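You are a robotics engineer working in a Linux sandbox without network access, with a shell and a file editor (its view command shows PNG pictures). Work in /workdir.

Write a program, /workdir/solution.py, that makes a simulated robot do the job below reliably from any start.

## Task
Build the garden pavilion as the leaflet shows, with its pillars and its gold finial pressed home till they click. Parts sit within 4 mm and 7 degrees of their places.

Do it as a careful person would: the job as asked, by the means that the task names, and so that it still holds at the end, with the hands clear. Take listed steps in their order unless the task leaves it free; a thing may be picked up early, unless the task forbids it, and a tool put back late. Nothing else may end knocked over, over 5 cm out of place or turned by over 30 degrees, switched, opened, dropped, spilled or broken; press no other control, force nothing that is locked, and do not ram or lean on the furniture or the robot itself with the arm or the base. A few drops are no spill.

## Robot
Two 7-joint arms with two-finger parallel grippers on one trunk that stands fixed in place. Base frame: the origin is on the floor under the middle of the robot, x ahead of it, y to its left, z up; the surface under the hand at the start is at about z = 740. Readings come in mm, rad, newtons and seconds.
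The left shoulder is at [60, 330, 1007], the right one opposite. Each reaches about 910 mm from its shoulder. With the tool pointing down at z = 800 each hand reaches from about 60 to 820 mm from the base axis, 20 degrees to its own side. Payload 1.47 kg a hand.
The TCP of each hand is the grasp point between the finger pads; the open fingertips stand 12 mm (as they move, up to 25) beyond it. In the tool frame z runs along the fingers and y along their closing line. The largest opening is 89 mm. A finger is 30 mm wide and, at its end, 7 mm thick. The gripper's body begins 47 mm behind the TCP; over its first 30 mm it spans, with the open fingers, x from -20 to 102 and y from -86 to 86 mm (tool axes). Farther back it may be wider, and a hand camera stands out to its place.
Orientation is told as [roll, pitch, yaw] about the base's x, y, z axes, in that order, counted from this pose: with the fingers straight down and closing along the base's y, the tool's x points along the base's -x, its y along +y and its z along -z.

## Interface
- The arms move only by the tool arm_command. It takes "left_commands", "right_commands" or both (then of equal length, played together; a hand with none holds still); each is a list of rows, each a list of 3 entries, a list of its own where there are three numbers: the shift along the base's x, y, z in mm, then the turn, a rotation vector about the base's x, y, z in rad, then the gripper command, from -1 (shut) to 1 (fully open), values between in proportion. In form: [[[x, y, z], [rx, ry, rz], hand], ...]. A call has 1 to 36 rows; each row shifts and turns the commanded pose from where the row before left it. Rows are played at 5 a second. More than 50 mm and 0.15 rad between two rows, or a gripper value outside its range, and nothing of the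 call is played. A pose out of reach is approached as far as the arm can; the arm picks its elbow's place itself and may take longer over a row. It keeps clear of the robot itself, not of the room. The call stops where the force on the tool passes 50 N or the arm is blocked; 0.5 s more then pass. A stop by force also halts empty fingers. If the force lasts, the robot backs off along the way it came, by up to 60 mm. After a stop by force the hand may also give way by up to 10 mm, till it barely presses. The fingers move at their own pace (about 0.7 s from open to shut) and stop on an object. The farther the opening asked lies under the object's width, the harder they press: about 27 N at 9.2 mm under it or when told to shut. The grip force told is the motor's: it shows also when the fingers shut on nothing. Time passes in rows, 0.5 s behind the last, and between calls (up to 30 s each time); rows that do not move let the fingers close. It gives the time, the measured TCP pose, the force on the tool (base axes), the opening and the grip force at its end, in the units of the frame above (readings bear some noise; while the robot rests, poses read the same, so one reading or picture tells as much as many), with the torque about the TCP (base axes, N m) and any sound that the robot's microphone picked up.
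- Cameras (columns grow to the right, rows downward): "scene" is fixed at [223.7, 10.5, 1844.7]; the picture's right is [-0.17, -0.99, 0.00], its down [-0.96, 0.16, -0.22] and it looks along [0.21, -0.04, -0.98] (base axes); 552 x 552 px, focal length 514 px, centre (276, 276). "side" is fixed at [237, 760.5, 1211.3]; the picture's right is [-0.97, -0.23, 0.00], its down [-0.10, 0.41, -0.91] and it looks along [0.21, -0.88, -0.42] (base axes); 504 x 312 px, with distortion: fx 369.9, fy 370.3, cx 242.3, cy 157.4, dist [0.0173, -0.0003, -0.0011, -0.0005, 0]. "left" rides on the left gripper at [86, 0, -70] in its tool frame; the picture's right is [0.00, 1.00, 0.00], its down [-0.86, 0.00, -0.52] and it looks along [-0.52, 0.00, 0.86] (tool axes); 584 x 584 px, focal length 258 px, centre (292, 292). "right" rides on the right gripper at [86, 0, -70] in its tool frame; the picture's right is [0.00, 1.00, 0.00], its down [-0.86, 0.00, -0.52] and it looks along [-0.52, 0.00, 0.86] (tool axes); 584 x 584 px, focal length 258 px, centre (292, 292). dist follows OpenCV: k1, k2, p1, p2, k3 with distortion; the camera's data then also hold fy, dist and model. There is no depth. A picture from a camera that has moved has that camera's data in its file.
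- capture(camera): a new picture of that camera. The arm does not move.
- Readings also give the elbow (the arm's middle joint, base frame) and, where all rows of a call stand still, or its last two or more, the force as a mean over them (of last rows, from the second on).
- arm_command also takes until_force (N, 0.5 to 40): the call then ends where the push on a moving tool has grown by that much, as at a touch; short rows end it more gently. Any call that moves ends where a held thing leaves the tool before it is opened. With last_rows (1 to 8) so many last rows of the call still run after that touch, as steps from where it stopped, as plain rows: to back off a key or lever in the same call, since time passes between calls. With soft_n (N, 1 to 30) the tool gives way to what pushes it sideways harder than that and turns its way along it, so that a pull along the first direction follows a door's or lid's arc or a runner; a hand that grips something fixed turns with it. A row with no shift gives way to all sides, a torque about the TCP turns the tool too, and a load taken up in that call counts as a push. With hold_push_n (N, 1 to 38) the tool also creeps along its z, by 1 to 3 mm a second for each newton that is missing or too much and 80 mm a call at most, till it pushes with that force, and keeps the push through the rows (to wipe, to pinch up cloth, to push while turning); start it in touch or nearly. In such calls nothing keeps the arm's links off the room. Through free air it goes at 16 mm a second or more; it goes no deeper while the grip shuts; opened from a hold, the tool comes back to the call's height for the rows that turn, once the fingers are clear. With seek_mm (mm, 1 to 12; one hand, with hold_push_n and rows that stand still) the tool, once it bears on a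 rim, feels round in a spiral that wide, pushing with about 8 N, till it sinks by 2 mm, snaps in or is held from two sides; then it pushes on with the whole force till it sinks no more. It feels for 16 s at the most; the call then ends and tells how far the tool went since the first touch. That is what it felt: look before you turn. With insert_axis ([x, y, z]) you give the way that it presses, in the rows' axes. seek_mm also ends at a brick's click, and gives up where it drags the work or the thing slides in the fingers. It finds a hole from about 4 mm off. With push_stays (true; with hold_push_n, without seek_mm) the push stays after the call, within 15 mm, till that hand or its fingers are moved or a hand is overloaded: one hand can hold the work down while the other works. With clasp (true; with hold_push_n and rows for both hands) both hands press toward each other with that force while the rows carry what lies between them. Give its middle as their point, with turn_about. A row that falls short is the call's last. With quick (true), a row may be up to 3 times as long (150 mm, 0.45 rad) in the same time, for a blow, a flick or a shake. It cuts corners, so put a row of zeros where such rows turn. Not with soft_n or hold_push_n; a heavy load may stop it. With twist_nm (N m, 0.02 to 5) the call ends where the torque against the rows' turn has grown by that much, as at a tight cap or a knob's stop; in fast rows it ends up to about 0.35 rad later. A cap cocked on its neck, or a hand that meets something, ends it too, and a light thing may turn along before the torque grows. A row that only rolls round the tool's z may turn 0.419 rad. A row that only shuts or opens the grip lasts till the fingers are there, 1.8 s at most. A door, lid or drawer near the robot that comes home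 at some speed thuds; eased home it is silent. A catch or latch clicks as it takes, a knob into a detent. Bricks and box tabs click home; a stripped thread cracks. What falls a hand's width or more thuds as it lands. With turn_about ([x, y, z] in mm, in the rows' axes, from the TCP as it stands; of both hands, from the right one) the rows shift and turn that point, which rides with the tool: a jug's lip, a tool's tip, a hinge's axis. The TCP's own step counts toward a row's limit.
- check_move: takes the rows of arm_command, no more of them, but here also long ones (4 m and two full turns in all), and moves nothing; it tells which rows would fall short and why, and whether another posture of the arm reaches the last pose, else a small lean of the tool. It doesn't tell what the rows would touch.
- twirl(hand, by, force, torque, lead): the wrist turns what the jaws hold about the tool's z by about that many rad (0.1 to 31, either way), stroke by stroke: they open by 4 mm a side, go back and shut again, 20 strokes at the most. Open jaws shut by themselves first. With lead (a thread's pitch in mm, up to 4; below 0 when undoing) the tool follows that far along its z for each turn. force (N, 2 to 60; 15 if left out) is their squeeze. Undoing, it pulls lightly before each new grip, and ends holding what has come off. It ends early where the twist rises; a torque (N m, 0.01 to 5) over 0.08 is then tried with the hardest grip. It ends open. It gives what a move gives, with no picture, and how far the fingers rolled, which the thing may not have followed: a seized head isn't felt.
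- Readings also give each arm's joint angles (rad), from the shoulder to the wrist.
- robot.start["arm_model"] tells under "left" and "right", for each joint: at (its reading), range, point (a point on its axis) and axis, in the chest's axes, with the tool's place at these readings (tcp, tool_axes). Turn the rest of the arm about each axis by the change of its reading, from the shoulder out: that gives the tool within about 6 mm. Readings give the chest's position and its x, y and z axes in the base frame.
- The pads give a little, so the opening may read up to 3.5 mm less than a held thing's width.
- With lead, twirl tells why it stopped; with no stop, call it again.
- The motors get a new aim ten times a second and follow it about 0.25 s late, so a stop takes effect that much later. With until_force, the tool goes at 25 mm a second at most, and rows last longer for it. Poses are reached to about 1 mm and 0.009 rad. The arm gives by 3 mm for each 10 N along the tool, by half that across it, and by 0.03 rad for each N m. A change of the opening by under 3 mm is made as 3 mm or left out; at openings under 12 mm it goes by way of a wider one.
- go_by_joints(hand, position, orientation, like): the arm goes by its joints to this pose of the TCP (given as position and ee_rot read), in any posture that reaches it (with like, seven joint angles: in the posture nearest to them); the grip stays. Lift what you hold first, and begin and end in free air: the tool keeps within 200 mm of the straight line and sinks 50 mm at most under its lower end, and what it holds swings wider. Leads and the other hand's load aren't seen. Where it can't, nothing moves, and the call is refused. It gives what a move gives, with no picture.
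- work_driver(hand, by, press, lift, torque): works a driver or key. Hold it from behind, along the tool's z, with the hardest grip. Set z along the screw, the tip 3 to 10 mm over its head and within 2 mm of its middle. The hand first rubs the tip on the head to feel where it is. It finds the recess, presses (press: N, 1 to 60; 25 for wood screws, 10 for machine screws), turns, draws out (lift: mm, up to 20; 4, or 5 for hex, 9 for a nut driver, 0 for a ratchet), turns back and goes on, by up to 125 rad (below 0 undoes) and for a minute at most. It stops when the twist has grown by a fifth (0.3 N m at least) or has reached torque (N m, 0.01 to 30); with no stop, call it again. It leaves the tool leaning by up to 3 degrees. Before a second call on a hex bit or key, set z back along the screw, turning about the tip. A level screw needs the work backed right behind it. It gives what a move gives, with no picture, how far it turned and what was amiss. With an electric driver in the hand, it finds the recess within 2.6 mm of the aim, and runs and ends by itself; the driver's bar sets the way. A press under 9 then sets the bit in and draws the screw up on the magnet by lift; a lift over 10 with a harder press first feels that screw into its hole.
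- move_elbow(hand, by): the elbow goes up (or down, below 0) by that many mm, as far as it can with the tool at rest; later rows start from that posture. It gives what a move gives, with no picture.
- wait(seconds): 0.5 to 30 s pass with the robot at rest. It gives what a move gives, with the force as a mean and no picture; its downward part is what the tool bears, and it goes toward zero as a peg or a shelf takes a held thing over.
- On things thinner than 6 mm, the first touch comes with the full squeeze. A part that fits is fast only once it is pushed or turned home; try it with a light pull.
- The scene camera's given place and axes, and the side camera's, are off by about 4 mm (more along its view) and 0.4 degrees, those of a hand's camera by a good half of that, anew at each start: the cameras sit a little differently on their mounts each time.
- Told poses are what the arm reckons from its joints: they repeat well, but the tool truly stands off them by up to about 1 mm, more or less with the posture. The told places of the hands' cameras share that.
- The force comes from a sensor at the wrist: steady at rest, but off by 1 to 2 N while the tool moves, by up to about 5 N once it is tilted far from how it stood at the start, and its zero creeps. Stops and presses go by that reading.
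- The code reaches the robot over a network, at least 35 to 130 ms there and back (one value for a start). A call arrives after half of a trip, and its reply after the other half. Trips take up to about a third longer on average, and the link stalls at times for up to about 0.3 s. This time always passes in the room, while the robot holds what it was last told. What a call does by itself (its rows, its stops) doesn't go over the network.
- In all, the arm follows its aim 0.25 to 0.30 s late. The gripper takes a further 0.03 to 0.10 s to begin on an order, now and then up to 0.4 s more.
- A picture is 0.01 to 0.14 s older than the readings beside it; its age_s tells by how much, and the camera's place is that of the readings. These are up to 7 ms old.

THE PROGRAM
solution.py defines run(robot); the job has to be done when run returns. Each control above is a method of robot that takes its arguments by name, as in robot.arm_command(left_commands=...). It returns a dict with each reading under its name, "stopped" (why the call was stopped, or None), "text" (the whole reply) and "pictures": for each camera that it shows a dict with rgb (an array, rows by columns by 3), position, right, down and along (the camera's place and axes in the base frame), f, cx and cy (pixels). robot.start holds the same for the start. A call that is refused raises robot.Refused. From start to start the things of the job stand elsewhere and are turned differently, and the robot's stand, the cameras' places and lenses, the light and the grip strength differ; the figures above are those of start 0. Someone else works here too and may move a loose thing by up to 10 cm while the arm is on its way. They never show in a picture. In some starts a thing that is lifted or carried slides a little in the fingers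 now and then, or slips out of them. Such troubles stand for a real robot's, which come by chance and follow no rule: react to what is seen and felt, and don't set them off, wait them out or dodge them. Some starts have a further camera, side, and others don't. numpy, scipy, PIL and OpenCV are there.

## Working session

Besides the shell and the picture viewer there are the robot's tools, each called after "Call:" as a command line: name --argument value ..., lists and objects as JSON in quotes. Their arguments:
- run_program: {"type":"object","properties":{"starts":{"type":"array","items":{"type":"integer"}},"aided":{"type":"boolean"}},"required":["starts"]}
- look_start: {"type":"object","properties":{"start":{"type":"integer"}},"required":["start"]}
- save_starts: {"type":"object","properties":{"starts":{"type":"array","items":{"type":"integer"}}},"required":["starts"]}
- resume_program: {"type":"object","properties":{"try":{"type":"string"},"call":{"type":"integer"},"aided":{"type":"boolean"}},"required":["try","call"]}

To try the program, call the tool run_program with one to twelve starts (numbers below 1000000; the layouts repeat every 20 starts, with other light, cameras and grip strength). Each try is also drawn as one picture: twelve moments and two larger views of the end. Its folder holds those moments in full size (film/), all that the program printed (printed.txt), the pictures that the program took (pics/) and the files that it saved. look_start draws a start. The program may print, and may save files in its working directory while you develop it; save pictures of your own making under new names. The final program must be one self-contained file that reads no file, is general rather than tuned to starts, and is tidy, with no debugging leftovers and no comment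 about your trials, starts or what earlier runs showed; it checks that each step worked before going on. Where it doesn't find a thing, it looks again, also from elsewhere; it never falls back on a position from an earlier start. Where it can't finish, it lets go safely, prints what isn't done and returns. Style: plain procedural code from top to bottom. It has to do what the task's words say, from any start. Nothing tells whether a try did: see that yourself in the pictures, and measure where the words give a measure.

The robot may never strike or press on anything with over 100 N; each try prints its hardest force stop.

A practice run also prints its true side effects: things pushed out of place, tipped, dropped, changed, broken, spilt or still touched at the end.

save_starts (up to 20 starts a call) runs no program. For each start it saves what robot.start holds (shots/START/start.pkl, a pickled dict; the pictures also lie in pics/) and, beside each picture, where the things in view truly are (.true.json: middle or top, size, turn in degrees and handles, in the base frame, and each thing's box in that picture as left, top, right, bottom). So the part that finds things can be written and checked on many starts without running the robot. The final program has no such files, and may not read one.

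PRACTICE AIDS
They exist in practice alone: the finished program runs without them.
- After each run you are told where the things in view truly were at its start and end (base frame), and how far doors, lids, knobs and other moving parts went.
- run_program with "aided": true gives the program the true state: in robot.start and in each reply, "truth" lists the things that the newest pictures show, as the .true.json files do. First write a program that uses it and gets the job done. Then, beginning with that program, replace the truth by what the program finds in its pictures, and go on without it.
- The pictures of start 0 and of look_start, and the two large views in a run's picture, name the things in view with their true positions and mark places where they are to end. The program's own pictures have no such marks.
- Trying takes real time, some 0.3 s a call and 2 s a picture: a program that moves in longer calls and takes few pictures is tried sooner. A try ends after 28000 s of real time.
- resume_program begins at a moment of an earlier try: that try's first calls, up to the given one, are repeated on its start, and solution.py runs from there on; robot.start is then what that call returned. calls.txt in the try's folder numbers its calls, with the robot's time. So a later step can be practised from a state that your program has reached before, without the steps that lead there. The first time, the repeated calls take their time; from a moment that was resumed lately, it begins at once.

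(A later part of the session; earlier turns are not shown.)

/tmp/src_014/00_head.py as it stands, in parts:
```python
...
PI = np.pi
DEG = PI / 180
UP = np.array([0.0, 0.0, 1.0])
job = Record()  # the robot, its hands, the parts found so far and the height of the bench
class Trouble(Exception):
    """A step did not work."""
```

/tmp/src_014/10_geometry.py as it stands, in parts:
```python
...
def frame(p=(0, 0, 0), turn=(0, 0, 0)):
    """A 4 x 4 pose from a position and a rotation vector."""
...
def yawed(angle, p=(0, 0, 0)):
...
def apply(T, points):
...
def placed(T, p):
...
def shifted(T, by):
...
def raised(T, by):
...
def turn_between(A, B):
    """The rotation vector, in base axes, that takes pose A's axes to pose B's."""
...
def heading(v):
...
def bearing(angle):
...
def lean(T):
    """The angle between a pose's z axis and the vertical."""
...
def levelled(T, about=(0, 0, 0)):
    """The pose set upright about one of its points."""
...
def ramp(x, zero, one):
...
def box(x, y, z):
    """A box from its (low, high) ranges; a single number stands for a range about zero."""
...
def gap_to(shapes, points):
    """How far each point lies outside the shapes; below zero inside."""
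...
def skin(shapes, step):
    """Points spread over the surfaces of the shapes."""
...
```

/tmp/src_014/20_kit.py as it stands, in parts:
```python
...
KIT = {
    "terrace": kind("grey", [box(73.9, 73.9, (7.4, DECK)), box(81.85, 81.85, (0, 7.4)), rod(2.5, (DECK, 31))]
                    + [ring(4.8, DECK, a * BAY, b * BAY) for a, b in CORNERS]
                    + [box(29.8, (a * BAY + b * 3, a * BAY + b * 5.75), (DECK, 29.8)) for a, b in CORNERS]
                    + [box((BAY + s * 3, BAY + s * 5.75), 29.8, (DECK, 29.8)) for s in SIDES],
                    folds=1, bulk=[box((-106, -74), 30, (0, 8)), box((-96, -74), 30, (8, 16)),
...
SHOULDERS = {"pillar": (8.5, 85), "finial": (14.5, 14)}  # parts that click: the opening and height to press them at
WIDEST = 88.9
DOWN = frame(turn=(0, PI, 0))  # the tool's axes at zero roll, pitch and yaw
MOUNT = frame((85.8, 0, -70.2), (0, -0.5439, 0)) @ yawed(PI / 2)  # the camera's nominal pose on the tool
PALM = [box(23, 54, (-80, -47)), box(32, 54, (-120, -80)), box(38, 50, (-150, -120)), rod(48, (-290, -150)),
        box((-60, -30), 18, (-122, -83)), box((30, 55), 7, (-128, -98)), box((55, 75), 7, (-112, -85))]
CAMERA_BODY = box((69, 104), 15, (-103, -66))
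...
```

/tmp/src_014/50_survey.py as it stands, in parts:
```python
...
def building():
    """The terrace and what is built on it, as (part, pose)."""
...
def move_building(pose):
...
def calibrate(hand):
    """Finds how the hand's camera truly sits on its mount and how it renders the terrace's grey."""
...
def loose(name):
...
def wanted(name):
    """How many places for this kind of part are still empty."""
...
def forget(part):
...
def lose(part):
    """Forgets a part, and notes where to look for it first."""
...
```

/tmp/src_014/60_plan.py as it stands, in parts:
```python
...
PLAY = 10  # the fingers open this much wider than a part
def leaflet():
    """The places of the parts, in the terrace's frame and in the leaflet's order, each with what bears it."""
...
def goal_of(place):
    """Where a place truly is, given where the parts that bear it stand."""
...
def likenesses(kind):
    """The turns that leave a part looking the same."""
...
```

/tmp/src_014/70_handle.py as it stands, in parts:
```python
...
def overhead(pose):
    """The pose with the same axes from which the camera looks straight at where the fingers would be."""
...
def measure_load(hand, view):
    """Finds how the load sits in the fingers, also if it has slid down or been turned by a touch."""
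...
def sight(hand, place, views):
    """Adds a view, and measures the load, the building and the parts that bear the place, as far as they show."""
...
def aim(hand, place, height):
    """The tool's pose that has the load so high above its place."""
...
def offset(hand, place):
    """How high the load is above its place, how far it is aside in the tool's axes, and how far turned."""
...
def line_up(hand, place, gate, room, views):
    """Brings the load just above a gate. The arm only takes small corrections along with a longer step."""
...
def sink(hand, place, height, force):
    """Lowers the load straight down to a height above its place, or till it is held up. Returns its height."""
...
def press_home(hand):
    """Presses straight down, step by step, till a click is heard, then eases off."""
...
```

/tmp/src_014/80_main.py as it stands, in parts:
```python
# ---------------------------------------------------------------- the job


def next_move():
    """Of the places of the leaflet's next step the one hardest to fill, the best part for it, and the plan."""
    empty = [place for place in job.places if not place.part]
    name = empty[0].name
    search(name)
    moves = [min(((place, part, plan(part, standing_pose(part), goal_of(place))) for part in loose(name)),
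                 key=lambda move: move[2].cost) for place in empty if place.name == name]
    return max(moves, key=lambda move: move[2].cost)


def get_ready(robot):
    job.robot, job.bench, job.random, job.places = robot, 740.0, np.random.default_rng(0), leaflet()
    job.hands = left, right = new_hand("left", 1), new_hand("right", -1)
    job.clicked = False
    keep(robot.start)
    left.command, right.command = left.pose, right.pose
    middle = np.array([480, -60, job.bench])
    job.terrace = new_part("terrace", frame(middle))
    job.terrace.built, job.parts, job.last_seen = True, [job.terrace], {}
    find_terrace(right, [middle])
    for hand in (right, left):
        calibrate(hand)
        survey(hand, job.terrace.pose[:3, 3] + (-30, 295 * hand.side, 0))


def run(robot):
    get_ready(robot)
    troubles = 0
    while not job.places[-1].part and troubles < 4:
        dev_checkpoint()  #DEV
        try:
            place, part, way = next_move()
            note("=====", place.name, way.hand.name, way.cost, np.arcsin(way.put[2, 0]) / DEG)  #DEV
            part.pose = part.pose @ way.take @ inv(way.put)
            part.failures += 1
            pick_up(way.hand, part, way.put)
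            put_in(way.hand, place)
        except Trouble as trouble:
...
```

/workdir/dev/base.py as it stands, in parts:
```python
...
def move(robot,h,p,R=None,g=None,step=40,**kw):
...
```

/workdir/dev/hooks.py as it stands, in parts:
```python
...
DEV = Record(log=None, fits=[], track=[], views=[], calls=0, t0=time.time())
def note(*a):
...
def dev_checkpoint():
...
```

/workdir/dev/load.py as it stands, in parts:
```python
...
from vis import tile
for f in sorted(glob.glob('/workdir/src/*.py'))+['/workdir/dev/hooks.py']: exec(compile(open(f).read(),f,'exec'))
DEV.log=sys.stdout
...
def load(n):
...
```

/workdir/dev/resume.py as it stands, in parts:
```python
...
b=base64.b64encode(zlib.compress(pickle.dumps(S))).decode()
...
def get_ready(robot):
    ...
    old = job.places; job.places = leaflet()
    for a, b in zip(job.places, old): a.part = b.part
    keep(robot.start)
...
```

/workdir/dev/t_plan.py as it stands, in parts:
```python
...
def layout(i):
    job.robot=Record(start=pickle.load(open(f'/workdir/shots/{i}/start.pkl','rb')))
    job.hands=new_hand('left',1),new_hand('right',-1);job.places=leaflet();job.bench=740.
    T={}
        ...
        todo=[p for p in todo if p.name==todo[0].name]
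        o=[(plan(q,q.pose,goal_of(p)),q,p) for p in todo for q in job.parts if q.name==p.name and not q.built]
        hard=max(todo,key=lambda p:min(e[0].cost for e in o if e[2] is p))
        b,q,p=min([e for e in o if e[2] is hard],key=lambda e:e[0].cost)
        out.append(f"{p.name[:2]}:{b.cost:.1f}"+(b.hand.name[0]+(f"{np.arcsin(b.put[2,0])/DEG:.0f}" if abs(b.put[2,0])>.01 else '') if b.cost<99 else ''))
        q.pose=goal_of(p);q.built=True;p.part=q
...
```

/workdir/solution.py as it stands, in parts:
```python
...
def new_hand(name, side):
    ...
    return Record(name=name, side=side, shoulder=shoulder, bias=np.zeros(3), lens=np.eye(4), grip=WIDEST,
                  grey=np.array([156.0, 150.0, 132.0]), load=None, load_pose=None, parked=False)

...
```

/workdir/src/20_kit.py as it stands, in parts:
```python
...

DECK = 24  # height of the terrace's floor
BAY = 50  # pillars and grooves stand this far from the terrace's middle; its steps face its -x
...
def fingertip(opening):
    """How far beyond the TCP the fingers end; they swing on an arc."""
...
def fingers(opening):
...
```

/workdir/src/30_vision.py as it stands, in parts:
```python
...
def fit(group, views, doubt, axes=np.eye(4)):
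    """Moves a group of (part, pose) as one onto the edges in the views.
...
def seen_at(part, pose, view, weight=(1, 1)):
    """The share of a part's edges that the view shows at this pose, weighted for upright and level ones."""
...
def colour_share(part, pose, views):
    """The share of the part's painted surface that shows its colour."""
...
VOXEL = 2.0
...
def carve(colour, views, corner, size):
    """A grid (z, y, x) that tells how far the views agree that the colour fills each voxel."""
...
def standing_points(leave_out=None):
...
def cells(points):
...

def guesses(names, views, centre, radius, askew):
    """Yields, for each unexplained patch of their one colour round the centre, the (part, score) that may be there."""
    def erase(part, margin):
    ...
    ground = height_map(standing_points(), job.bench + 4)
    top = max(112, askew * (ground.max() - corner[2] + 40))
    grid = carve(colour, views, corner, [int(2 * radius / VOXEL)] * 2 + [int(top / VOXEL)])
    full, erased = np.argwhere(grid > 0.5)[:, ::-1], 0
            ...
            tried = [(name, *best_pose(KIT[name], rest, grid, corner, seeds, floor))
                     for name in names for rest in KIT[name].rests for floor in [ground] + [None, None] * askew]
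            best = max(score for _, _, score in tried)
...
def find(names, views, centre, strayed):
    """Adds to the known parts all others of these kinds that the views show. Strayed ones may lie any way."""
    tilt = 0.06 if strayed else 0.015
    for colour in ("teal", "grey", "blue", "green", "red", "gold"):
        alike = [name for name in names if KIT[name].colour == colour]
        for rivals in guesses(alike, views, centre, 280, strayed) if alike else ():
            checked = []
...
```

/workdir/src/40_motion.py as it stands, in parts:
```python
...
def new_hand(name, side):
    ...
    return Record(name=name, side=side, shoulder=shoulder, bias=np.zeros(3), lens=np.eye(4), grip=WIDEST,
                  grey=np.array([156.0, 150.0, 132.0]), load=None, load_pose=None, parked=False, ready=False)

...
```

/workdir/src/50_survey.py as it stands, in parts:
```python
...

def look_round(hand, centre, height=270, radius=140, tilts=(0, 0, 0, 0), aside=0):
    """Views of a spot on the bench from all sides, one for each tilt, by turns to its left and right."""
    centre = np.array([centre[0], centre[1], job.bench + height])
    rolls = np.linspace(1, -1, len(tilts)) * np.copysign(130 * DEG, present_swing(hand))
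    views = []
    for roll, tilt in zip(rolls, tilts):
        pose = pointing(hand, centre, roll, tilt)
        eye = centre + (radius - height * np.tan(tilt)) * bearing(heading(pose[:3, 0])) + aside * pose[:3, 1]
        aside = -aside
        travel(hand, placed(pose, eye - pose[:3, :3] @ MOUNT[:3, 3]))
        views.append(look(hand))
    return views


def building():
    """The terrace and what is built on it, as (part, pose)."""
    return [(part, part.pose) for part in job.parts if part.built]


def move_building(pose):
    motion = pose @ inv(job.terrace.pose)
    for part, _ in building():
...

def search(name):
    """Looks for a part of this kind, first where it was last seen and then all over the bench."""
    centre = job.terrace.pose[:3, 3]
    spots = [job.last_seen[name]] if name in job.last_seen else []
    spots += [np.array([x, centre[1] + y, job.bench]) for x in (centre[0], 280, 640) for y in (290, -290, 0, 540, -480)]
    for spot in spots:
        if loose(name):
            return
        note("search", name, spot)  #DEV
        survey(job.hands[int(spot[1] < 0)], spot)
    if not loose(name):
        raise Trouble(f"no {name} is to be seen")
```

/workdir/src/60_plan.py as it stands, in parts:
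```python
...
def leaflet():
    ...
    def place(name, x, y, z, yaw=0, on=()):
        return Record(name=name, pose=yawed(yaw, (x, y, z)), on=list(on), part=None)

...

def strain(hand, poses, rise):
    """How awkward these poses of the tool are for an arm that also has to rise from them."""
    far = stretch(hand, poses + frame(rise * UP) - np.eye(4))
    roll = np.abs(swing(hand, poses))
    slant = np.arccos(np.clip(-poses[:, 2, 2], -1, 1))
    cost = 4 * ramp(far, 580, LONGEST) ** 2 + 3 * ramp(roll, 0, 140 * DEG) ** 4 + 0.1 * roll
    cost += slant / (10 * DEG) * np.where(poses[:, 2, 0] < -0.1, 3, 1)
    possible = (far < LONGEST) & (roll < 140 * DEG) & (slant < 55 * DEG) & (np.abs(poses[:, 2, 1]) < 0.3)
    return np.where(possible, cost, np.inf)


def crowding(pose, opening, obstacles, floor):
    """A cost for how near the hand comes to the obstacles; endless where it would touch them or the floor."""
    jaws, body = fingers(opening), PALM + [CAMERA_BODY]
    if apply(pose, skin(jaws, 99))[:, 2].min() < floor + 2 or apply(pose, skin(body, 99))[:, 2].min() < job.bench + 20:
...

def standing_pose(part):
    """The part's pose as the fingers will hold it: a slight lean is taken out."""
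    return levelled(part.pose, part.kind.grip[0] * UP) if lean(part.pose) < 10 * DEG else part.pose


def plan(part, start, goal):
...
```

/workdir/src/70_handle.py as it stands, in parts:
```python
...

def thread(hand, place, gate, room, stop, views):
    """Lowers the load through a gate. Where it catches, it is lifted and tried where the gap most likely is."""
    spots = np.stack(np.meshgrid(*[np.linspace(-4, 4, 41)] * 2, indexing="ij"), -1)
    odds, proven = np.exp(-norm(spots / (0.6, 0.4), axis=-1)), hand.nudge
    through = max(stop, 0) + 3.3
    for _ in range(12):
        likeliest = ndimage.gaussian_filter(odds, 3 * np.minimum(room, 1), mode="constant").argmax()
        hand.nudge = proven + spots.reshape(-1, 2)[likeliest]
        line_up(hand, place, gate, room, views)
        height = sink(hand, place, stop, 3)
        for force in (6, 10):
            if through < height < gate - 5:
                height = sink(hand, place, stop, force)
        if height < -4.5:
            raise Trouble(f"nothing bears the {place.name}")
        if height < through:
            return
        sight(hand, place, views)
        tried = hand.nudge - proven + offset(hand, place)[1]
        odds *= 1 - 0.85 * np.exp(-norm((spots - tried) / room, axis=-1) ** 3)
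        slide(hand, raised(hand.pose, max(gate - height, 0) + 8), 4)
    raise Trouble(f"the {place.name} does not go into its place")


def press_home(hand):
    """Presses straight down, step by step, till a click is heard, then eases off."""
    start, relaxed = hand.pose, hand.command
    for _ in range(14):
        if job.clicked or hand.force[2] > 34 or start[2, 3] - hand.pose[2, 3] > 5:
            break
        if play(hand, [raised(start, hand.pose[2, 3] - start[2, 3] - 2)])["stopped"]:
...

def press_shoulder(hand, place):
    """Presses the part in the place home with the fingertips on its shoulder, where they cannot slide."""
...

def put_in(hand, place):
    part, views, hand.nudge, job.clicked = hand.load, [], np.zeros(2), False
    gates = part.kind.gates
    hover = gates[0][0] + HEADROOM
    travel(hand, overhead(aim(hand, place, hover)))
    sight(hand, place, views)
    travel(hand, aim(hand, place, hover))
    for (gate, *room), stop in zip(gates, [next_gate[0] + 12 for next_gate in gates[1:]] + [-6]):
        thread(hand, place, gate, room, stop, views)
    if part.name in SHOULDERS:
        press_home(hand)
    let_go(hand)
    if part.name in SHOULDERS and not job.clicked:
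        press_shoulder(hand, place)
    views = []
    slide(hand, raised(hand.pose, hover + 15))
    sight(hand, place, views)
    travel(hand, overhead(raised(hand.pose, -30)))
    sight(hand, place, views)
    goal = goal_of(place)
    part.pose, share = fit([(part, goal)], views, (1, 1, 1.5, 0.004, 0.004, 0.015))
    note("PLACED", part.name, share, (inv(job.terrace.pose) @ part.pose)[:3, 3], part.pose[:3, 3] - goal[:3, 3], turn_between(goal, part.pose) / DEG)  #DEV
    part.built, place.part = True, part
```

```bash
cd /workdir && cat > /tmp/e.py <<'EOF'
from dev.ed import *
# ---- survey
fn('50','look_round','''
def look_round(hand, centre, height=270, radius=140, tilts=(0, 0, 0, 0), aside=0):
    """Views of a spot on the bench from all sides, one for each tilt, by turns to its left and right."""
    points = standing_points()
    height = max(height, points[norm((points - centre)[:, :2], axis=1) < 150, 2].max(initial=0) - job.bench + 130)
    centre = np.array([centre[0], centre[1], job.bench + height])
    rolls = np.linspace(1, -1, len(tilts)) * np.copysign(130 * DEG, present_swing(hand))
    views = []
    for roll, tilt in zip(rolls, tilts):
        pose = pointing(hand, centre, roll, tilt)
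        eye = centre + (radius - height * np.tan(tilt)) * bearing(heading(pose[:3, 0])) + aside * pose[:3, 1]
        aside = -aside
        travel(hand, placed(pose, eye - pose[:3, :3] @ MOUNT[:3, 3]))
        views.append(look(hand))
    return views


def hand_for(spot):
    """The hand that gets to a spot most easily."""
    return min(job.hands, key=lambda hand: max(stretch(hand, pointing(hand, spot)), 560) + hand.parked)
''')
fn('50','find_terrace','''
def find_building(hand):
    """Looks over the bench till it sees the terrace, or the large roof once that hides it."""
    mark = next((part for part, _ in building() if part.name == "large roof"), job.terrace)
    for aside in (0, 200, -200):
        spot = mark.pose[:3, 3] + (0, aside, 0)
        views = look_round(hand, spot, 380, 150)
        known, job.parts = job.parts, [part for part in job.parts if not part.built]
        rough = [max(rivals, key=lambda rival: rival[1]) for rivals in
                 guesses([mark.name], views, spot, 320, 0 if mark is job.terrace else 200)]
        job.parts, tried = known, []
        for (guess, _), quarter in product(sorted(rough, key=lambda entry: -entry[1])[:4], range(4)):
            there = yawed(heading(guess.pose[:3, 0]) + quarter * PI / 2, [*guess.pose[:2, 3], mark.pose[2, 3]])
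            group = [(part, there @ inv(mark.pose) @ pose) for part, pose in building()]
            share = np.mean([fit(group, [view], (4, 4, 2, 0.003, 0.003, 0.03))[1] for view in views[::2]])
            note("  terrace?", share, group[0][1][:3, 3], heading(group[0][1][:3, 0]) / DEG)  #DEV
            if share > 0.55:
                tried.append((share, group[0][1]))
        if tried:
            return move_building(max(tried, key=lambda entry: entry[0])[1])
    raise Trouble(f"the {mark.name} is not to be seen")
''')
fn('50','survey','''
def survey(hand, spot, strayed=False):
    """Looks round a spot, checks the loose parts known there and finds the missing ones."""
    views = look_round(hand, spot)
    for part in job.parts:
        if not part.built and norm((middle_of(part) - spot)[:2]) < 200:
            part.pose, part.share = fit([(part, part.pose)], views, (1.5, 1.5, 1, 0.01, 0.01, 0.02))
            if not part.share > 0.55:
                note("gone", part.name, part.share)  #DEV
                lose(part)
    find([name for name in KIT if len(loose(name)) < wanted(name)], views, spot, strayed)
    for name in KIT:
        for part in sorted(loose(name), key=lambda part: -part.share)[wanted(name):]:
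            forget(part)
''')
fn('50','search','''
def search(name):
    """Looks for missing parts of this kind, first where one was last seen and then all over the bench."""
    spots = [job.last_seen[name]] if name in job.last_seen else []
    spots += [job.terrace.pose[:3, 3] + (x, y, 0) for x in (0, -120) for y in (290, -290, 0, 540, -480)]
    for spot in spots:
        if len(loose(name)) < wanted(name):
            note("search", name, spot)  #DEV
            survey(hand_for(spot), spot, strayed=True)
    if not loose(name):
        raise Trouble(f"no {name} is to be seen")


def next_places():
    """The empty places of the leaflet's next step."""
    empty = [place for place in job.places if not place.part]
    return [place for place in empty if place.name == empty[0].name]


def check_place(place, views):
    """Counts a place as filled if the views show its part in it."""
    goal = goal_of(place)
    part = new_part(place.name, goal)
    part.pose, share = fit([(part, goal)], views, (1, 1, 1, 0.004, 0.004, 0.015))
    off, turned = norm(middle_of(part) - apply(goal, part.kind.middle)), norm(turn_between(goal, part.pose))
    note("check", part.name, share, colour_share(part, part.pose, views), middle_of(part) - apply(goal, part.kind.middle), turned / DEG)  #DEV
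    if share > 0.55 and share + colour_share(part, part.pose, views) > 1.1 and off < 3 and turned < 4 * DEG:
        part.built, place.part = True, part
        job.parts.append(part)


def inspect():
    """Follows the building if it has been moved, and checks which places are filled."""
    for again in (False, True):
        hand = hand_for(job.terrace.pose[:3, 3])
        if again:
            find_building(hand)
        views = look_round(hand, job.terrace.pose[:3, 3])
        pose, share = fit(building(), views, (4, 4, 1, 0.002, 0.002, 0.04))
        note("NOTE inspect", share, pose[:3, 3] - job.terrace.pose[:3, 3], turn_between(job.terrace.pose, pose) / DEG)  #DEV
        if share > 0.55:
            break
    else:
        raise Trouble("the pavilion does not look as it should")
    move_building(pose)
    for place in job.places:
        if place.part and not place.clicked:
            share = fit([(place.part, place.part.pose)], views, (0.5, 0.5, 0.5, 0.004, 0.004, 0.004))[1]
            note("  inspected", place.name, share, colour_share(place.part, place.part.pose, views), "NOTE" * bool(share < 0.5))  #DEV
            if share < 0.4 and colour_share(place.part, place.part.pose, views) < 1.1 - 2 * share:
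                lose(place.part)
                place.part = None
    for place in next_places():
        check_place(place, views)


def bare_spots(part, rest, views):
    """Poses for a part that rests this way on even wood near the terrace, and a cost for each."""
    corner = np.array([job.depth[0] - 100, middle_of(part)[1] - 300, job.bench + 3])
    size = [int((np.ptp(job.depth) + 200) / VOXEL), int(600 / VOXEL), 1]
    even = ndimage.minimum_filter(carve("even", views, corner, size)[0].T, 11, mode="constant")
    lying = frame(turn=rest) @ frame(-part.kind.middle)
    lying = raised(lying, job.bench + TRAY - apply(lying, part.kind.points)[:, 2].min())
    spots = job.random.uniform((job.depth[0], corner[1] + 70, -PI), (job.depth[1], corner[1] + 530, PI), (4000, 3))
    poses = np.array([yawed(yaw, (x, y, 0)) @ lying for x, y, yaw in spots])
    ground, costs = height_map(standing_points(part), 0), []
    for pose in poses:
        points = apply(pose, part.kind.inside)
        unevenness = 1 - even[tuple(((points - corner)[:, :2] / VOXEL).astype(int).clip(0, np.subtract(size[:2], 1)).T)].min()
        costs.append(30 * unevenness + 30 * ground[cells(points)].any() + norm((pose - job.terrace.pose)[:2, 3]) / 200)
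    best = np.argsort(costs)[:120]
    return poses[best], np.array(costs)[best]
''')
sub('30','def guesses(names, views, centre, radius, askew):\n    """Yields, for each unexplained patch of their one colour round the centre, the (part, score) that may be there."""',
'''def guesses(names, views, centre, radius, aloft):
    """Yields, for each unexplained patch of their one colour round the centre, the (part, score) that may be there.

    They rest level on what is known, or lie askew anywhere up to aloft mm above the bench.
    """''')
sub('30','''    top = max(112, askew * (ground.max() - corner[2] + 40))
''','')
sub('30','[int(top / VOXEL)]','[int(max(aloft, 112) / VOXEL)]')
sub('30','[None, None] * askew','[None, None] * bool(aloft)')
sub('30','''    tilt = 0.06 if strayed else 0.015
''','''    tilt, aloft = (0.06, standing_points()[:, 2].max() - job.bench + 45) if strayed else (0.015, 0)
''')
sub('30','centre, 280, strayed)','centre, 280, aloft)')
sub('20','''DECK = 24''','''TRAY = 6  # height of a tray's floor
DECK = 24''')

# ---- plan
sub('60','on=list(on), part=None)','on=list(on), part=None, clicked=False, presses=0)')
fn('60','holds','''
def holds(grips):
    """Yields the ways to use the grips: the tool's pose in the part's frame, the width between the fingers and a cost.

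    A shy hold has the part nearer to the end of the pads, or to one of their corners.
    """
    for way in grips:
        for along, tilt in product({0, way.span, -way.span}, np.arange(-180, 180, 7.5) * DEG):
            pose = frame((along, 0, way.height), way.turn) @ DOWN @ frame(turn=(0, tilt, 0))
            for shy, corner in [(0, 0), *product((0.2, 0.4, 0.6, 0.7, 0.8, 0.9, 1), (0, 1, -1))]:
                pad = np.array([14 * corner * shy, 0, fingertip(way.width) - way.depth * (1 - shy)])
                yield pose @ frame(-pad), way.width, bool(along) + shy * (5 + abs(corner)) + 8 * max(shy - 0.4, 0)
''')
fn('60','strain','''
def strain(hand, poses, rise):
    """How awkward these poses of the tool are for an arm that also has to rise from them.

    The hand never leans far toward the back of the bench, where the leaflet stands.
    """
    far = stretch(hand, poses + frame(rise * UP) - np.eye(4))
    roll = np.abs(swing(hand, poses))
    slant = np.arccos(np.clip(-poses[..., 2, 2], -1, 1))
    cost = 4 * ramp(far, 580, LONGEST) ** 2 + 3 * ramp(roll, 0, 140 * DEG) ** 4 + 0.1 * roll
    cost += slant / (10 * DEG) * np.where(poses[..., 2, 0] < -0.1, 3, 1) + 10 * np.abs(poses[..., 2, 1])
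    possible = (far < LONGEST) & (roll < 140 * DEG) & (slant < 63 * DEG) & (poses[..., 0, 2] > -0.3)
    return np.where(possible, cost + 4 * ramp(far, 260, 200) * ramp(slant, 0, 0.5), np.inf)
''')
fn('60','crowding','''
def crowding(pose, width, obstacles, floor):
    """A cost for how near the open hand comes to the obstacles; endless where it would touch them or the floor."""
    def lowest(shapes):
        return pose[2, 3] + min(pose[2, :3] @ shape["mid"] - np.abs(pose[2, :3]) @ shape["half"] for shape in shapes)

    body = PALM + [CAMERA_BODY]
    if lowest(body) < job.bench + 14 or lowest(fingers(width)) < floor + 1:
        return np.inf
    local = apply(inv(pose), obstacles)
    near = (local[:, 2] < 40) & (np.abs(local[:, :2]).max(1) < 120)
    gap = gap_to(fingers(min(width + PLAY, WIDEST)) + body, local[near]).min(initial=99)
    return 4 * ramp(gap, 10, 2) ** 2 if gap > 1.5 else np.inf
''')
fn('60','standing_pose','''
def standing_pose(part):
    """The part's pose, with a lean taken out that is too slight to be true."""
    return levelled(part.pose, part.kind.grips[0].height * UP) if lean(part.pose) < 2 * DEG else part.pose
''')
fn('60','plan','''
def plan(part, grips, goals, goal_costs):
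    """The best way to take a part to one of the goals.

    Tells its cost, the hand, its hold and width, and the part's pose at the start and at the goal.
    """
    def rise(pose):
        points = apply(pose, kind.points)
        beside = obstacles[gap_to(kind.solids, apply(inv(pose), obstacles * (1, 1, 0) + points[:, 2].mean() * UP)) < 12]
        return max(beside[:, 2].max(initial=0) - points[:, 2].min(), 10) + HEADROOM

    def cheapest(poses, costs, floor, limit):
        checked = set()
        while (k := costs.argmin()) not in checked and costs[k] < limit:
            costs[k] += crowding(poses[k] @ hold, width, obstacles, floor)
            checked.add(k)
        return poses[k], costs[k]

    kind, obstacles, turns = part.kind, standing_points(part), likenesses(part.kind)
    starts, ends = standing_pose(part) @ turns, np.concatenate([goal @ turns for goal in goals])
    rises = rise(starts[0]), rise(ends[0])
    floors = [min(apply(pose, kind.points)[:, 2].min(), job.bench + TRAY + 2) for pose in (starts[0], ends[0])]
    ways = [way for way in holds(grips) if max((poses[:, 2] @ way[0][:, 2]).min() for poses in (starts, ends)) < -0.45]
    best = Record(cost=np.inf)
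    for hand in sorted(job.hands, key=lambda hand: hand.parked) if ways else ():
        whim = 0.6 * hand.parked + job.random.uniform(0, max(job.setbacks - 2, 0), len(turns))
        taking = strain(hand, np.array([starts @ way[0] for way in ways]), rises[0]) + whim + [[way[2]] for way in ways]
        for (hold, width, _), first in sorted(zip(ways, taking), key=lambda entry: entry[1].min()):
            if first.min() >= best.cost:
                break
            second = strain(hand, ends @ hold, rises[1]) + np.repeat(goal_costs, len(turns))
            if first.min() + second.min() < best.cost:
                start, cost = cheapest(starts, first, floors[0], best.cost - second.min())
                goal, more = cheapest(ends, second, floors[1], best.cost - cost if cost < best.cost else 0)
                if cost + more < best.cost:
                    best = Record(cost=cost + more, hand=hand, hold=hold, width=width, start=start, goal=goal)
    return best
''')

# ---- handle
fn('70','pick_up','''
def pick_up(part, way):
    """Measures the part afresh, grips it and lifts it clear."""
    hand, part.pose, views = way.hand, way.start, []
    set_grip(hand, way.width + PLAY)
    for vantage, doubt in ((overhead, (2, 2, 0.7, 0.01, 0.01, 0.02)), (np.copy, (0.5, 0.5, 1, 0.01, 0.01, 0.01))):
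        travel(hand, vantage(standing_pose(part) @ way.hold))
        views.append(look(hand))
        pose, _ = fit([(part, part.pose)], views, doubt)
        share, colour = seen_at(part, pose, views[-1]), colour_share(part, pose, views[-1:])
        note("pick look", part.name, share, colour, pose[:3, 3], pose[:3, 3] - part.pose[:3, 3], lean(pose) / DEG)  #DEV
        if share < 0.5 or share + colour < 1:
            lose(part)
            raise Trouble(f"the {part.name} is no longer where it was")
        part.pose = pose
    grasp = standing_pose(part) @ way.hold
    above = shifted(grasp, (hand.pose[2, 3] - grasp[2, 3] - 12) * (UP - grasp[2, 1] * grasp[:3, 1]))
    if (feel(hand, above) or feel(hand, grasp)) and hand.pose[2, 3] > grasp[2, 3] + 2.5:
        tips = box(13, hand.opening / 2 + 3, [fingertip(hand.opening)] * 2)
        part.bumps += list(apply(hand.pose, skin([tips], 99)))
        raise Trouble(f"the fingers met something on their way to the {part.name}")
    set_grip(hand, 0)
    if abs(hand.opening - way.width) > 2.5:
        set_grip(hand, max(way.width, hand.opening) + PLAY)
        raise Trouble(f"the fingers did not get hold of the {part.name}")
    held = inv(hand.pose) @ standing_pose(part)
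    hand.load, hand.width, hand.load_pose, hand.gripped_pose = part, way.width, held, held
    measure_load(hand, look(hand))  #DEV
    slide(hand, raised(hand.pose, 16), 4)
''')
fn('70','thread','''
def thread(hand, place, gate, room, stop, views):
    """Lowers the load through a gate. Where it catches, it is lifted and tried where the gap most likely is.

    A catch above the gate tells that the load hangs lower in the fingers than it seems to.
    """
    spots = np.stack(np.meshgrid(*[np.linspace(-4, 4, 41)] * 2, indexing="ij"), -1)
    through, proven, sag, catches = max(stop, 0) + 3.3, hand.nudge, 0, []
    for _ in range(14):
        odds = np.exp(-norm(spots / (0.6, 0.4), axis=-1))
        for spot, height in catches:
            odds *= 1 - 0.85 * (height > through + sag) * np.exp(-norm((spots - spot) / room, axis=-1) ** 3)
        likeliest = ndimage.gaussian_filter(odds, 3 * np.minimum(room, 1), mode="constant").argmax()
        hand.nudge = proven + spots.reshape(-1, 2)[likeliest]
        line_up(hand, place, gate + sag, room, views)
        height = sink(hand, place, stop, 3)
        for force in (6, 10) if height < gate + sag - 5 else (4,) if height > gate + sag + 2.5 else ():
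            if height > through + sag and not job.clicked:
                height = sink(hand, place, stop, force)
        if height < -4.5:
            raise Trouble(f"nothing bears the {place.name}")
        if height < through + sag or job.clicked:
            return
        sight(hand, place, views)
        height, aside, _ = offset(hand, place)
        catches.append((hand.nudge - proven + aside, height))
        sag = max(sag, height - gate - 1)
        slide(hand, raised(hand.pose, max(gate + sag - height, 0) + 8), 4)
    raise Trouble(f"the {place.name} does not go into its place")
''')
fn('70','press_shoulder','''
def press_shoulder(place):
    """Presses the part in the place home with the fingertips on its shoulder, where they cannot slide."""
    opening, height = SHOULDERS[place.name]
    hand = hand_for(apply(goal_of(place), (height + 80) * UP))

    def over(by):
        return pointing(hand, apply(goal_of(place), (height + fingertip(opening) + by) * UP))

    job.clicked, views = False, []
    for pose in (overhead(over(30)), over(30)):
        travel(hand, pose)
        sight(hand, place, views)
    set_grip(hand, opening + PLAY)
    feel(hand, over(12))
    set_grip(hand, opening)
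    if not feel(hand, over(-5), 1.3, 3) or norm((hand.pose - over(1))[:3, 3]) > 5:
        raise Trouble(f"the fingertips did not come down on the {place.name}")
    press_home(hand)
    place.clicked, place.presses = job.clicked, place.presses + 1
    set_grip(hand, opening + PLAY)
    rise(hand)
''')
fn('70','let_go','''
def rise(hand):
    slide(hand, raised(hand.pose, max(safe_heights(hand, [hand.pose])[0] - hand.pose[2, 3], 10)))


def let_go(hand):
    part = hand.load
    part.pose, part.bumps, hand.load = hand.pose @ hand.load_pose, [], None
    set_grip(hand, hand.width + PLAY)
    rise(hand)


def set_down(hand, pose):
    """Sets the load down by feel. Where it is held up, as on the rim of its holder, it is tried a little aside."""
    travel(hand, pose @ inv(hand.load_pose))
    measure_load(hand, look(hand))
    heights = []
    for attempt in range(12):
        goal = shifted(pose @ inv(hand.load_pose), job.random.normal(size=3) * (0.5, 0.5, 0) * bool(attempt))
        feel(hand, raised(goal, 18))
        feel(hand, raised(goal, -14), 2, 3)
        heights.append(hand.pose[2, 3] - goal[2, 3])
        note("NOTE set down", heights[-1])  #DEV
        if heights[-1] < 4 or attempt > 4 and heights[-1] < min(heights) + 1.5:
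            break
    let_go(hand)


def set_up(part):
    """Takes a part that cannot be built in as it lies to a bare spot, and turns it upright as far as the hand can."""
    views = look_round(hand_for(middle_of(part)), middle_of(part))
    for rest in part.kind.rests[part.name == "pillar":]:
        way = plan(part, part.kind.grips, *bare_spots(part, rest, views))
        if way.cost < np.inf:
            note("===== set up", part.name, way.hand.name, way.cost, np.array(rest) / DEG, way.width, way.goal[:3, 3], dev_way(way))  #DEV
            pick_up(part, way)
            set_down(way.hand, way.goal)
            return lose(part)
    lose(part)
    raise Trouble(f"the fingers cannot get at the {part.name}")
''')
fn('70','put_in','''
def put_in(hand, place):
    """Takes the load to its place, lowers it in, presses it home if it clicks, and checks that it is there."""
    part, views, hand.nudge, job.clicked = hand.load, [], np.zeros(2), False
    gates = part.kind.gates
    hover = gates[0][0] + HEADROOM
    dev_fault(hand, place, 0)  #DEV
    travel(hand, overhead(aim(hand, place, hover)))
    sight(hand, place, views)
    travel(hand, aim(hand, place, hover))
    dev_fault(hand, place, 1)  #DEV
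    for (gate, *room), stop in zip(gates, [next_gate[0] + 12 for next_gate in gates[1:]] + [-6]):
        thread(hand, place, gate, room, stop, views)
    if part.name in SHOULDERS:
        press_home(hand)
        if job.clicked:
            part.built, place.part, place.clicked = True, part, True
            hand.load_pose = inv(hand.pose) @ goal_of(place)
    let_go(hand)
    if not place.clicked:
        views = []
        try:
            sight(hand, place, views)
            travel(hand, overhead(raised(hand.pose, -30)))
            sight(hand, place, views)
        finally:
            lose(part)
        check_place(place, views)
    if not place.part:
        raise Trouble(f"the {place.name} does not sit in its place")
''')
open('/workdir/src/80_main.py','w').write('''# ---------------------------------------------------------------- the job

PATIENCE = 12  # setbacks in a row after which the job is given up


def begin(robot):
    job.robot, job.random, job.places, job.clicked, job.setbacks = robot, np.random.default_rng(0), leaflet(), False, 0
    job.hands = new_hand("right", -1), new_hand("left", 1)
    keep(robot.start)
    for hand in job.hands:
        hand.command = hand.pose
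    job.bench = 740.0
    job.terrace = new_part("terrace", frame((480, -60, job.bench)))
    job.terrace.built, job.parts, job.last_seen = True, [job.terrace], {}


def get_ready():
    """Finds the terrace, calibrates both cameras on it and finds the parts on either side of it."""
    find_building(job.hands[0])
    for hand in job.hands:
        calibrate(hand)
        survey(hand, job.terrace.pose[:3, 3] + (-30, 295 * hand.side, 0))
    ahead = [middle_of(part)[0] for part in job.parts]
    job.depth = min(ahead), max(ahead)


def next_move():
    """A part for the leaflet's next step, its place and the way there. Strayed parts and hard places come first."""
    places = next_places()
    search(places[0].name)
    parts = loose(places[0].name)
    strayed = [part for part in parts if part.strayed][:1]
    moves = [min(((part, place, plan(part, part.kind.grips[:1], [goal_of(place)], [0])) for part in strayed or parts),
                 key=lambda move: move[2].cost) for place in places]
    return (min if strayed else max)(moves, key=lambda move: move[2].cost)


def add_part():
    part, place, way = next_move()
    if way.cost == np.inf or part.name != "pillar" and abs(part.pose[2, 2]) < 0.9:
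        job.setbacks += 1
        set_up(part)
    else:
        note("=====", place.name, way.hand.name, way.cost, dev_way(way))  #DEV
        pick_up(part, way)
        put_in(way.hand, place)
        job.setbacks = 0


def unpressed():
    return [place for place in job.places if place.part and place.name in SHOULDERS and not place.clicked]


def build():
    """Takes stock, then builds on from whatever stands."""
    for hand in job.hands:
        if hand.load:
            set_down(hand, hand.load.pose)
    if not hasattr(job, "depth"):
        get_ready()
    elif job.setbacks:
        inspect()
    while job.setbacks < PATIENCE:
        dev_checkpoint()  #DEV
        to_press = [place for place in unpressed() if place.presses < 2]
        if to_press:
            press_shoulder(to_press[0])
        elif next_places():
            add_part()
        else:
            inspect()
            if not next_places():
                return


def finish():
    """Lets go of whatever is held, takes the hands away and tells what is not done."""
    for hand in job.hands:
        try:
            if hand.load:
                feel(hand, raised(hand.pose, job.bench - hand.pose[2, 3]), force=3)
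                let_go(hand)
            park(hand)
        except (Trouble, job.robot.Refused) as trouble:
            print(f"While clearing the {hand.name} hand: {trouble}")
    undone = [f"{wanted(name)} x {name} not built in" for name in KIT if wanted(name)]
    undone += [f"a {place.name} was pressed but not heard to click" for place in unpressed()]
    print("Not done: " + "; ".join(undone) if undone else "The pavilion is built.")


def run(robot):
    begin(robot)
    for _ in range(5 * PATIENCE):
        try:
            build()
            break
        except (Trouble, robot.Refused) as trouble:
            print(f"Setback: {trouble}")
            note("TROUBLE", trouble)  #DEV
            job.setbacks += 1
            dev_checkpoint()  #DEV
            if job.setbacks > PATIENCE:
                break
    finish()
''')
sub('40',', parked=False, ready=False)',', parked=False)')
s=open('/workdir/dev/resume.py').read()
s=s.replace("def get_ready(robot):","def begin(robot):").replace("a.part = b.part","a.part, a.clicked, a.presses = b.part, b.clicked, b.presses")
open('/workdir/dev/resume.py','w').write(s)
open('/workdir/dev/hooks.py','a').write('''def dev_way(way):
    a = [np.arcsin((T @ way.hold)[2, :2]) / DEG for T in (way.start, way.goal)]
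    return '' if np.abs(a).max() < 1 else np.ravel(a).round()
def dev_fault(hand, place, stage): pass
''')
s=open('/workdir/dev/t_plan.py').read()
s=s.replace("plan(q,q.pose,goal_of(p))","plan(q,q.kind.grips[:1],[goal_of(p)],[0])").replace("b.put[2,0]","(b.goal@b.hold)[2,0]").replace("job.bench=740.","job.bench=740.;job.setbacks=0")
open('/workdir/dev/t_plan.py','w').write(s)
EOF
python3 -c "exec(open('/tmp/e.py').read())"; time python3 -m dev.t_plan 0 1 2 3 4 5 6 7 8 9 10 11 12 13 14 15 16 17 18 19
```

```text
0 39 ta:0.1r pi:0.3r pi:1.8r7 pi:2.5l7 pi:0.0l ra:1.6r ra:2.2r ra:5.0r ca:0.1r ca:0.1r ca:0.1r ca:5.3r15 bl:0.7r bl:0.7r gr:0.4r gr:0.4r la:0.1r wi:0.3r sm:0.0r fi:0.9r
1 7 ta:0.1l pi:1.6l7 pi:0.0l pi:0.0l pi:0.0l ra:1.4l ra:1.3l ra:1.1l ca:0.1r ca:0.1r ca:0.1l ca:0.1l bl:0.7r bl:0.6l gr:0.2r gr:0.2l la:0.1r wi:0.3r sm:0.1r fi:0.9r
2 7 ta:0.1r pi:4.3l15 pi:2.0l7 pi:1.7l7 pi:2.4l7 ra:8.1l7 ra:1.9l ra:1.4l ca:1.5r ca:1.7r ca:1.4l ca:0.1l bl:4.9r7 bl:1.2l gr:2.4r gr:0.2l la:0.1r wi:0.3r sm:0.2r fi:1.2r
3 6 ta:0.1r pi:0.0l pi:0.0l pi:0.0l pi:0.0l ra:1.2l ra:1.2l ra:1.2l ca:0.1l ca:0.1r ca:0.1l ca:0.1l bl:0.7l bl:0.6l gr:0.2l gr:0.2l la:0.1r wi:0.3r sm:0.1r fi:0.9r
4 6 ta:0.1l pi:0.2l pi:0.0l pi:0.1l pi:0.0l ra:1.3l ra:1.1l ra:1.1l ca:0.1r ca:0.1l ca:0.1l ca:0.1l bl:0.6l bl:0.6l gr:0.3r gr:0.2l la:0.1r wi:0.4r sm:0.1r fi:0.9r
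5 16 ta:0.1r pi:0.7r pi:2.1r7 pi:1.7l7 pi:0.0l ra:1.5r ra:2.3r ra:2.0l ca:0.1r ca:0.1r ca:0.1r ca:7.5r15 bl:0.7r bl:0.7r gr:0.4r gr:0.4r la:0.1r wi:0.3r sm:0.1r fi:0.9r
6 7 ta:0.1l pi:0.0l pi:0.0l pi:0.1l pi:0.0l ra:1.2l ra:1.2l ra:1.2l ca:0.1r ca:0.3l ca:0.1l ca:0.1l bl:0.7l bl:0.7l gr:0.1l gr:0.1l la:0.1r wi:0.3r sm:0.1r fi:0.9r
7 8 ta:0.1l pi:0.0l pi:0.0l pi:0.0l pi:0.0l ra:1.2l ra:1.2l ra:1.2l ca:0.1r ca:0.1r ca:0.1l ca:0.1l bl:0.6l bl:0.6l gr:0.2l gr:0.2l la:0.1r wi:0.3r sm:0.1r fi:0.9r
8 6 ta:0.1l pi:0.0l pi:0.0l pi:0.0l pi:0.0l ra:1.3l ra:1.3l ra:1.1l ca:0.1r ca:0.1r ca:0.1l ca:0.1l bl:0.7r bl:0.8l gr:0.1l gr:0.1l la:0.1r wi:0.3r sm:0.1r fi:0.9r
9 6 ta:0.1l pi:0.1r pi:0.0l pi:0.0l pi:0.0l ra:1.2l ra:1.2l ra:1.2l ca:0.1r ca:0.1r ca:0.1l ca:0.1l bl:0.7l bl:0.7l gr:0.2l gr:0.2l la:0.1r wi:0.3r sm:0.1r fi:0.9r
10 6 ta:0.1r pi:0.0r pi:0.0l pi:0.0l pi:0.0l ra:1.3r ra:1.2l ra:1.2l ca:0.1r ca:0.1r ca:0.1l ca:0.1l bl:0.7l bl:0.7l gr:0.2r gr:0.2r la:0.1r wi:0.3r sm:0.1r fi:0.9r
11 6 ta:0.1l pi:0.0l pi:0.0l pi:0.1l pi:0.0l ra:1.2l ra:1.2l ra:1.2l ca:0.1l ca:0.1l ca:0.1r ca:0.2l bl:0.7l bl:0.7l gr:0.1l gr:0.1l la:0.1r wi:0.3r sm:0.1r fi:0.9r
12 6 ta:0.1r pi:0.0l pi:0.0l pi:0.0l pi:0.0l ra:1.3l ra:1.2l ra:1.2l ca:0.1r ca:0.1l ca:0.1l ca:0.1r bl:0.7r bl:0.7l gr:0.2l gr:0.2l la:0.1r wi:0.3r sm:0.1r fi:0.9r
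13 9 ta:0.1l pi:0.0r pi:0.0r pi:0.0l pi:0.0l ra:1.3r ra:1.2r ra:1.1l ca:0.1l ca:0.1r ca:0.1r ca:1.5l bl:0.7r bl:0.7r gr:0.1l gr:0.1l la:0.1r wi:0.3r sm:0.0r fi:0.9r
14 5 ta:0.1r pi:0.0l pi:0.0l pi:0.1l pi:0.0l ra:1.2l ra:1.2l ra:1.2l ca:0.1l ca:0.1r ca:0.1l ca:0.1l bl:0.6l bl:0.6l gr:0.2l gr:0.1l la:0.1r wi:0.3r sm:0.2l fi:1.0l
15 8 ta:0.1l pi:3.2l15 pi:1.1l pi:0.0l pi:0.0l ra:8.8l7 ra:4.5l ra:1.3l ca:0.1r ca:0.1r ca:0.7r ca:4.8l15 bl:0.7r bl:3.3r gr:0.6r gr:0.1l la:0.0r wi:0.2r sm:0.0r fi:0.9r
16 6 ta:0.1l pi:0.0r pi:0.0l pi:0.0l pi:0.0l ra:1.4l ra:1.3r ra:2.3l ca:0.1l ca:0.1r ca:0.1r ca:2.9l bl:0.7r bl:0.7r gr:0.2l gr:0.1l la:0.0r wi:0.3r sm:0.0r fi:0.9r
17 6 ta:0.1l pi:0.0l pi:0.0l pi:0.1l pi:0.0l ra:1.3l ra:1.3l ra:1.2l ca:0.1r ca:0.1l ca:0.1l ca:0.1l bl:0.8l bl:0.7r gr:0.1l gr:0.1l la:0.1r wi:0.4r sm:0.1r fi:0.9r
18 14 ta:0.1r pi:0.1r pi:1.6r7 pi:1.0l pi:0.0l ra:1.4r ra:1.7r ra:3.9r ca:0.1l ca:0.1r ca:0.1r ca:0.1r bl:0.7r bl:0.7r gr:0.3r gr:0.3r la:0.1r wi:0.3r sm:0.1r fi:0.9r
19 7 ta:0.1r pi:0.0l pi:0.0l pi:0.0l pi:0.0l ra:1.2l ra:1.2l ra:1.2l ca:0.1l ca:0.1r ca:0.1r ca:0.1l bl:0.7l bl:0.7l gr:0.2l gr:0.2r la:0.1r wi:0.4r sm:0.1r fi:0.9r
real	3m2.045s
user	3m0.334s
sys	0m1.796s
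```

```bash
cd /workdir && python3 - <<'EOF'
from dev.ed import *
sub('70','def rise(hand):','def withdraw(hand):')
sub('70','    rise(hand)','    withdraw(hand)')
EOF
python3 build.py dev; python3 -m pyflakes solution.py 2>&1 | head
```

```text
1562 lines
python3.13: No module named pyflakes
```

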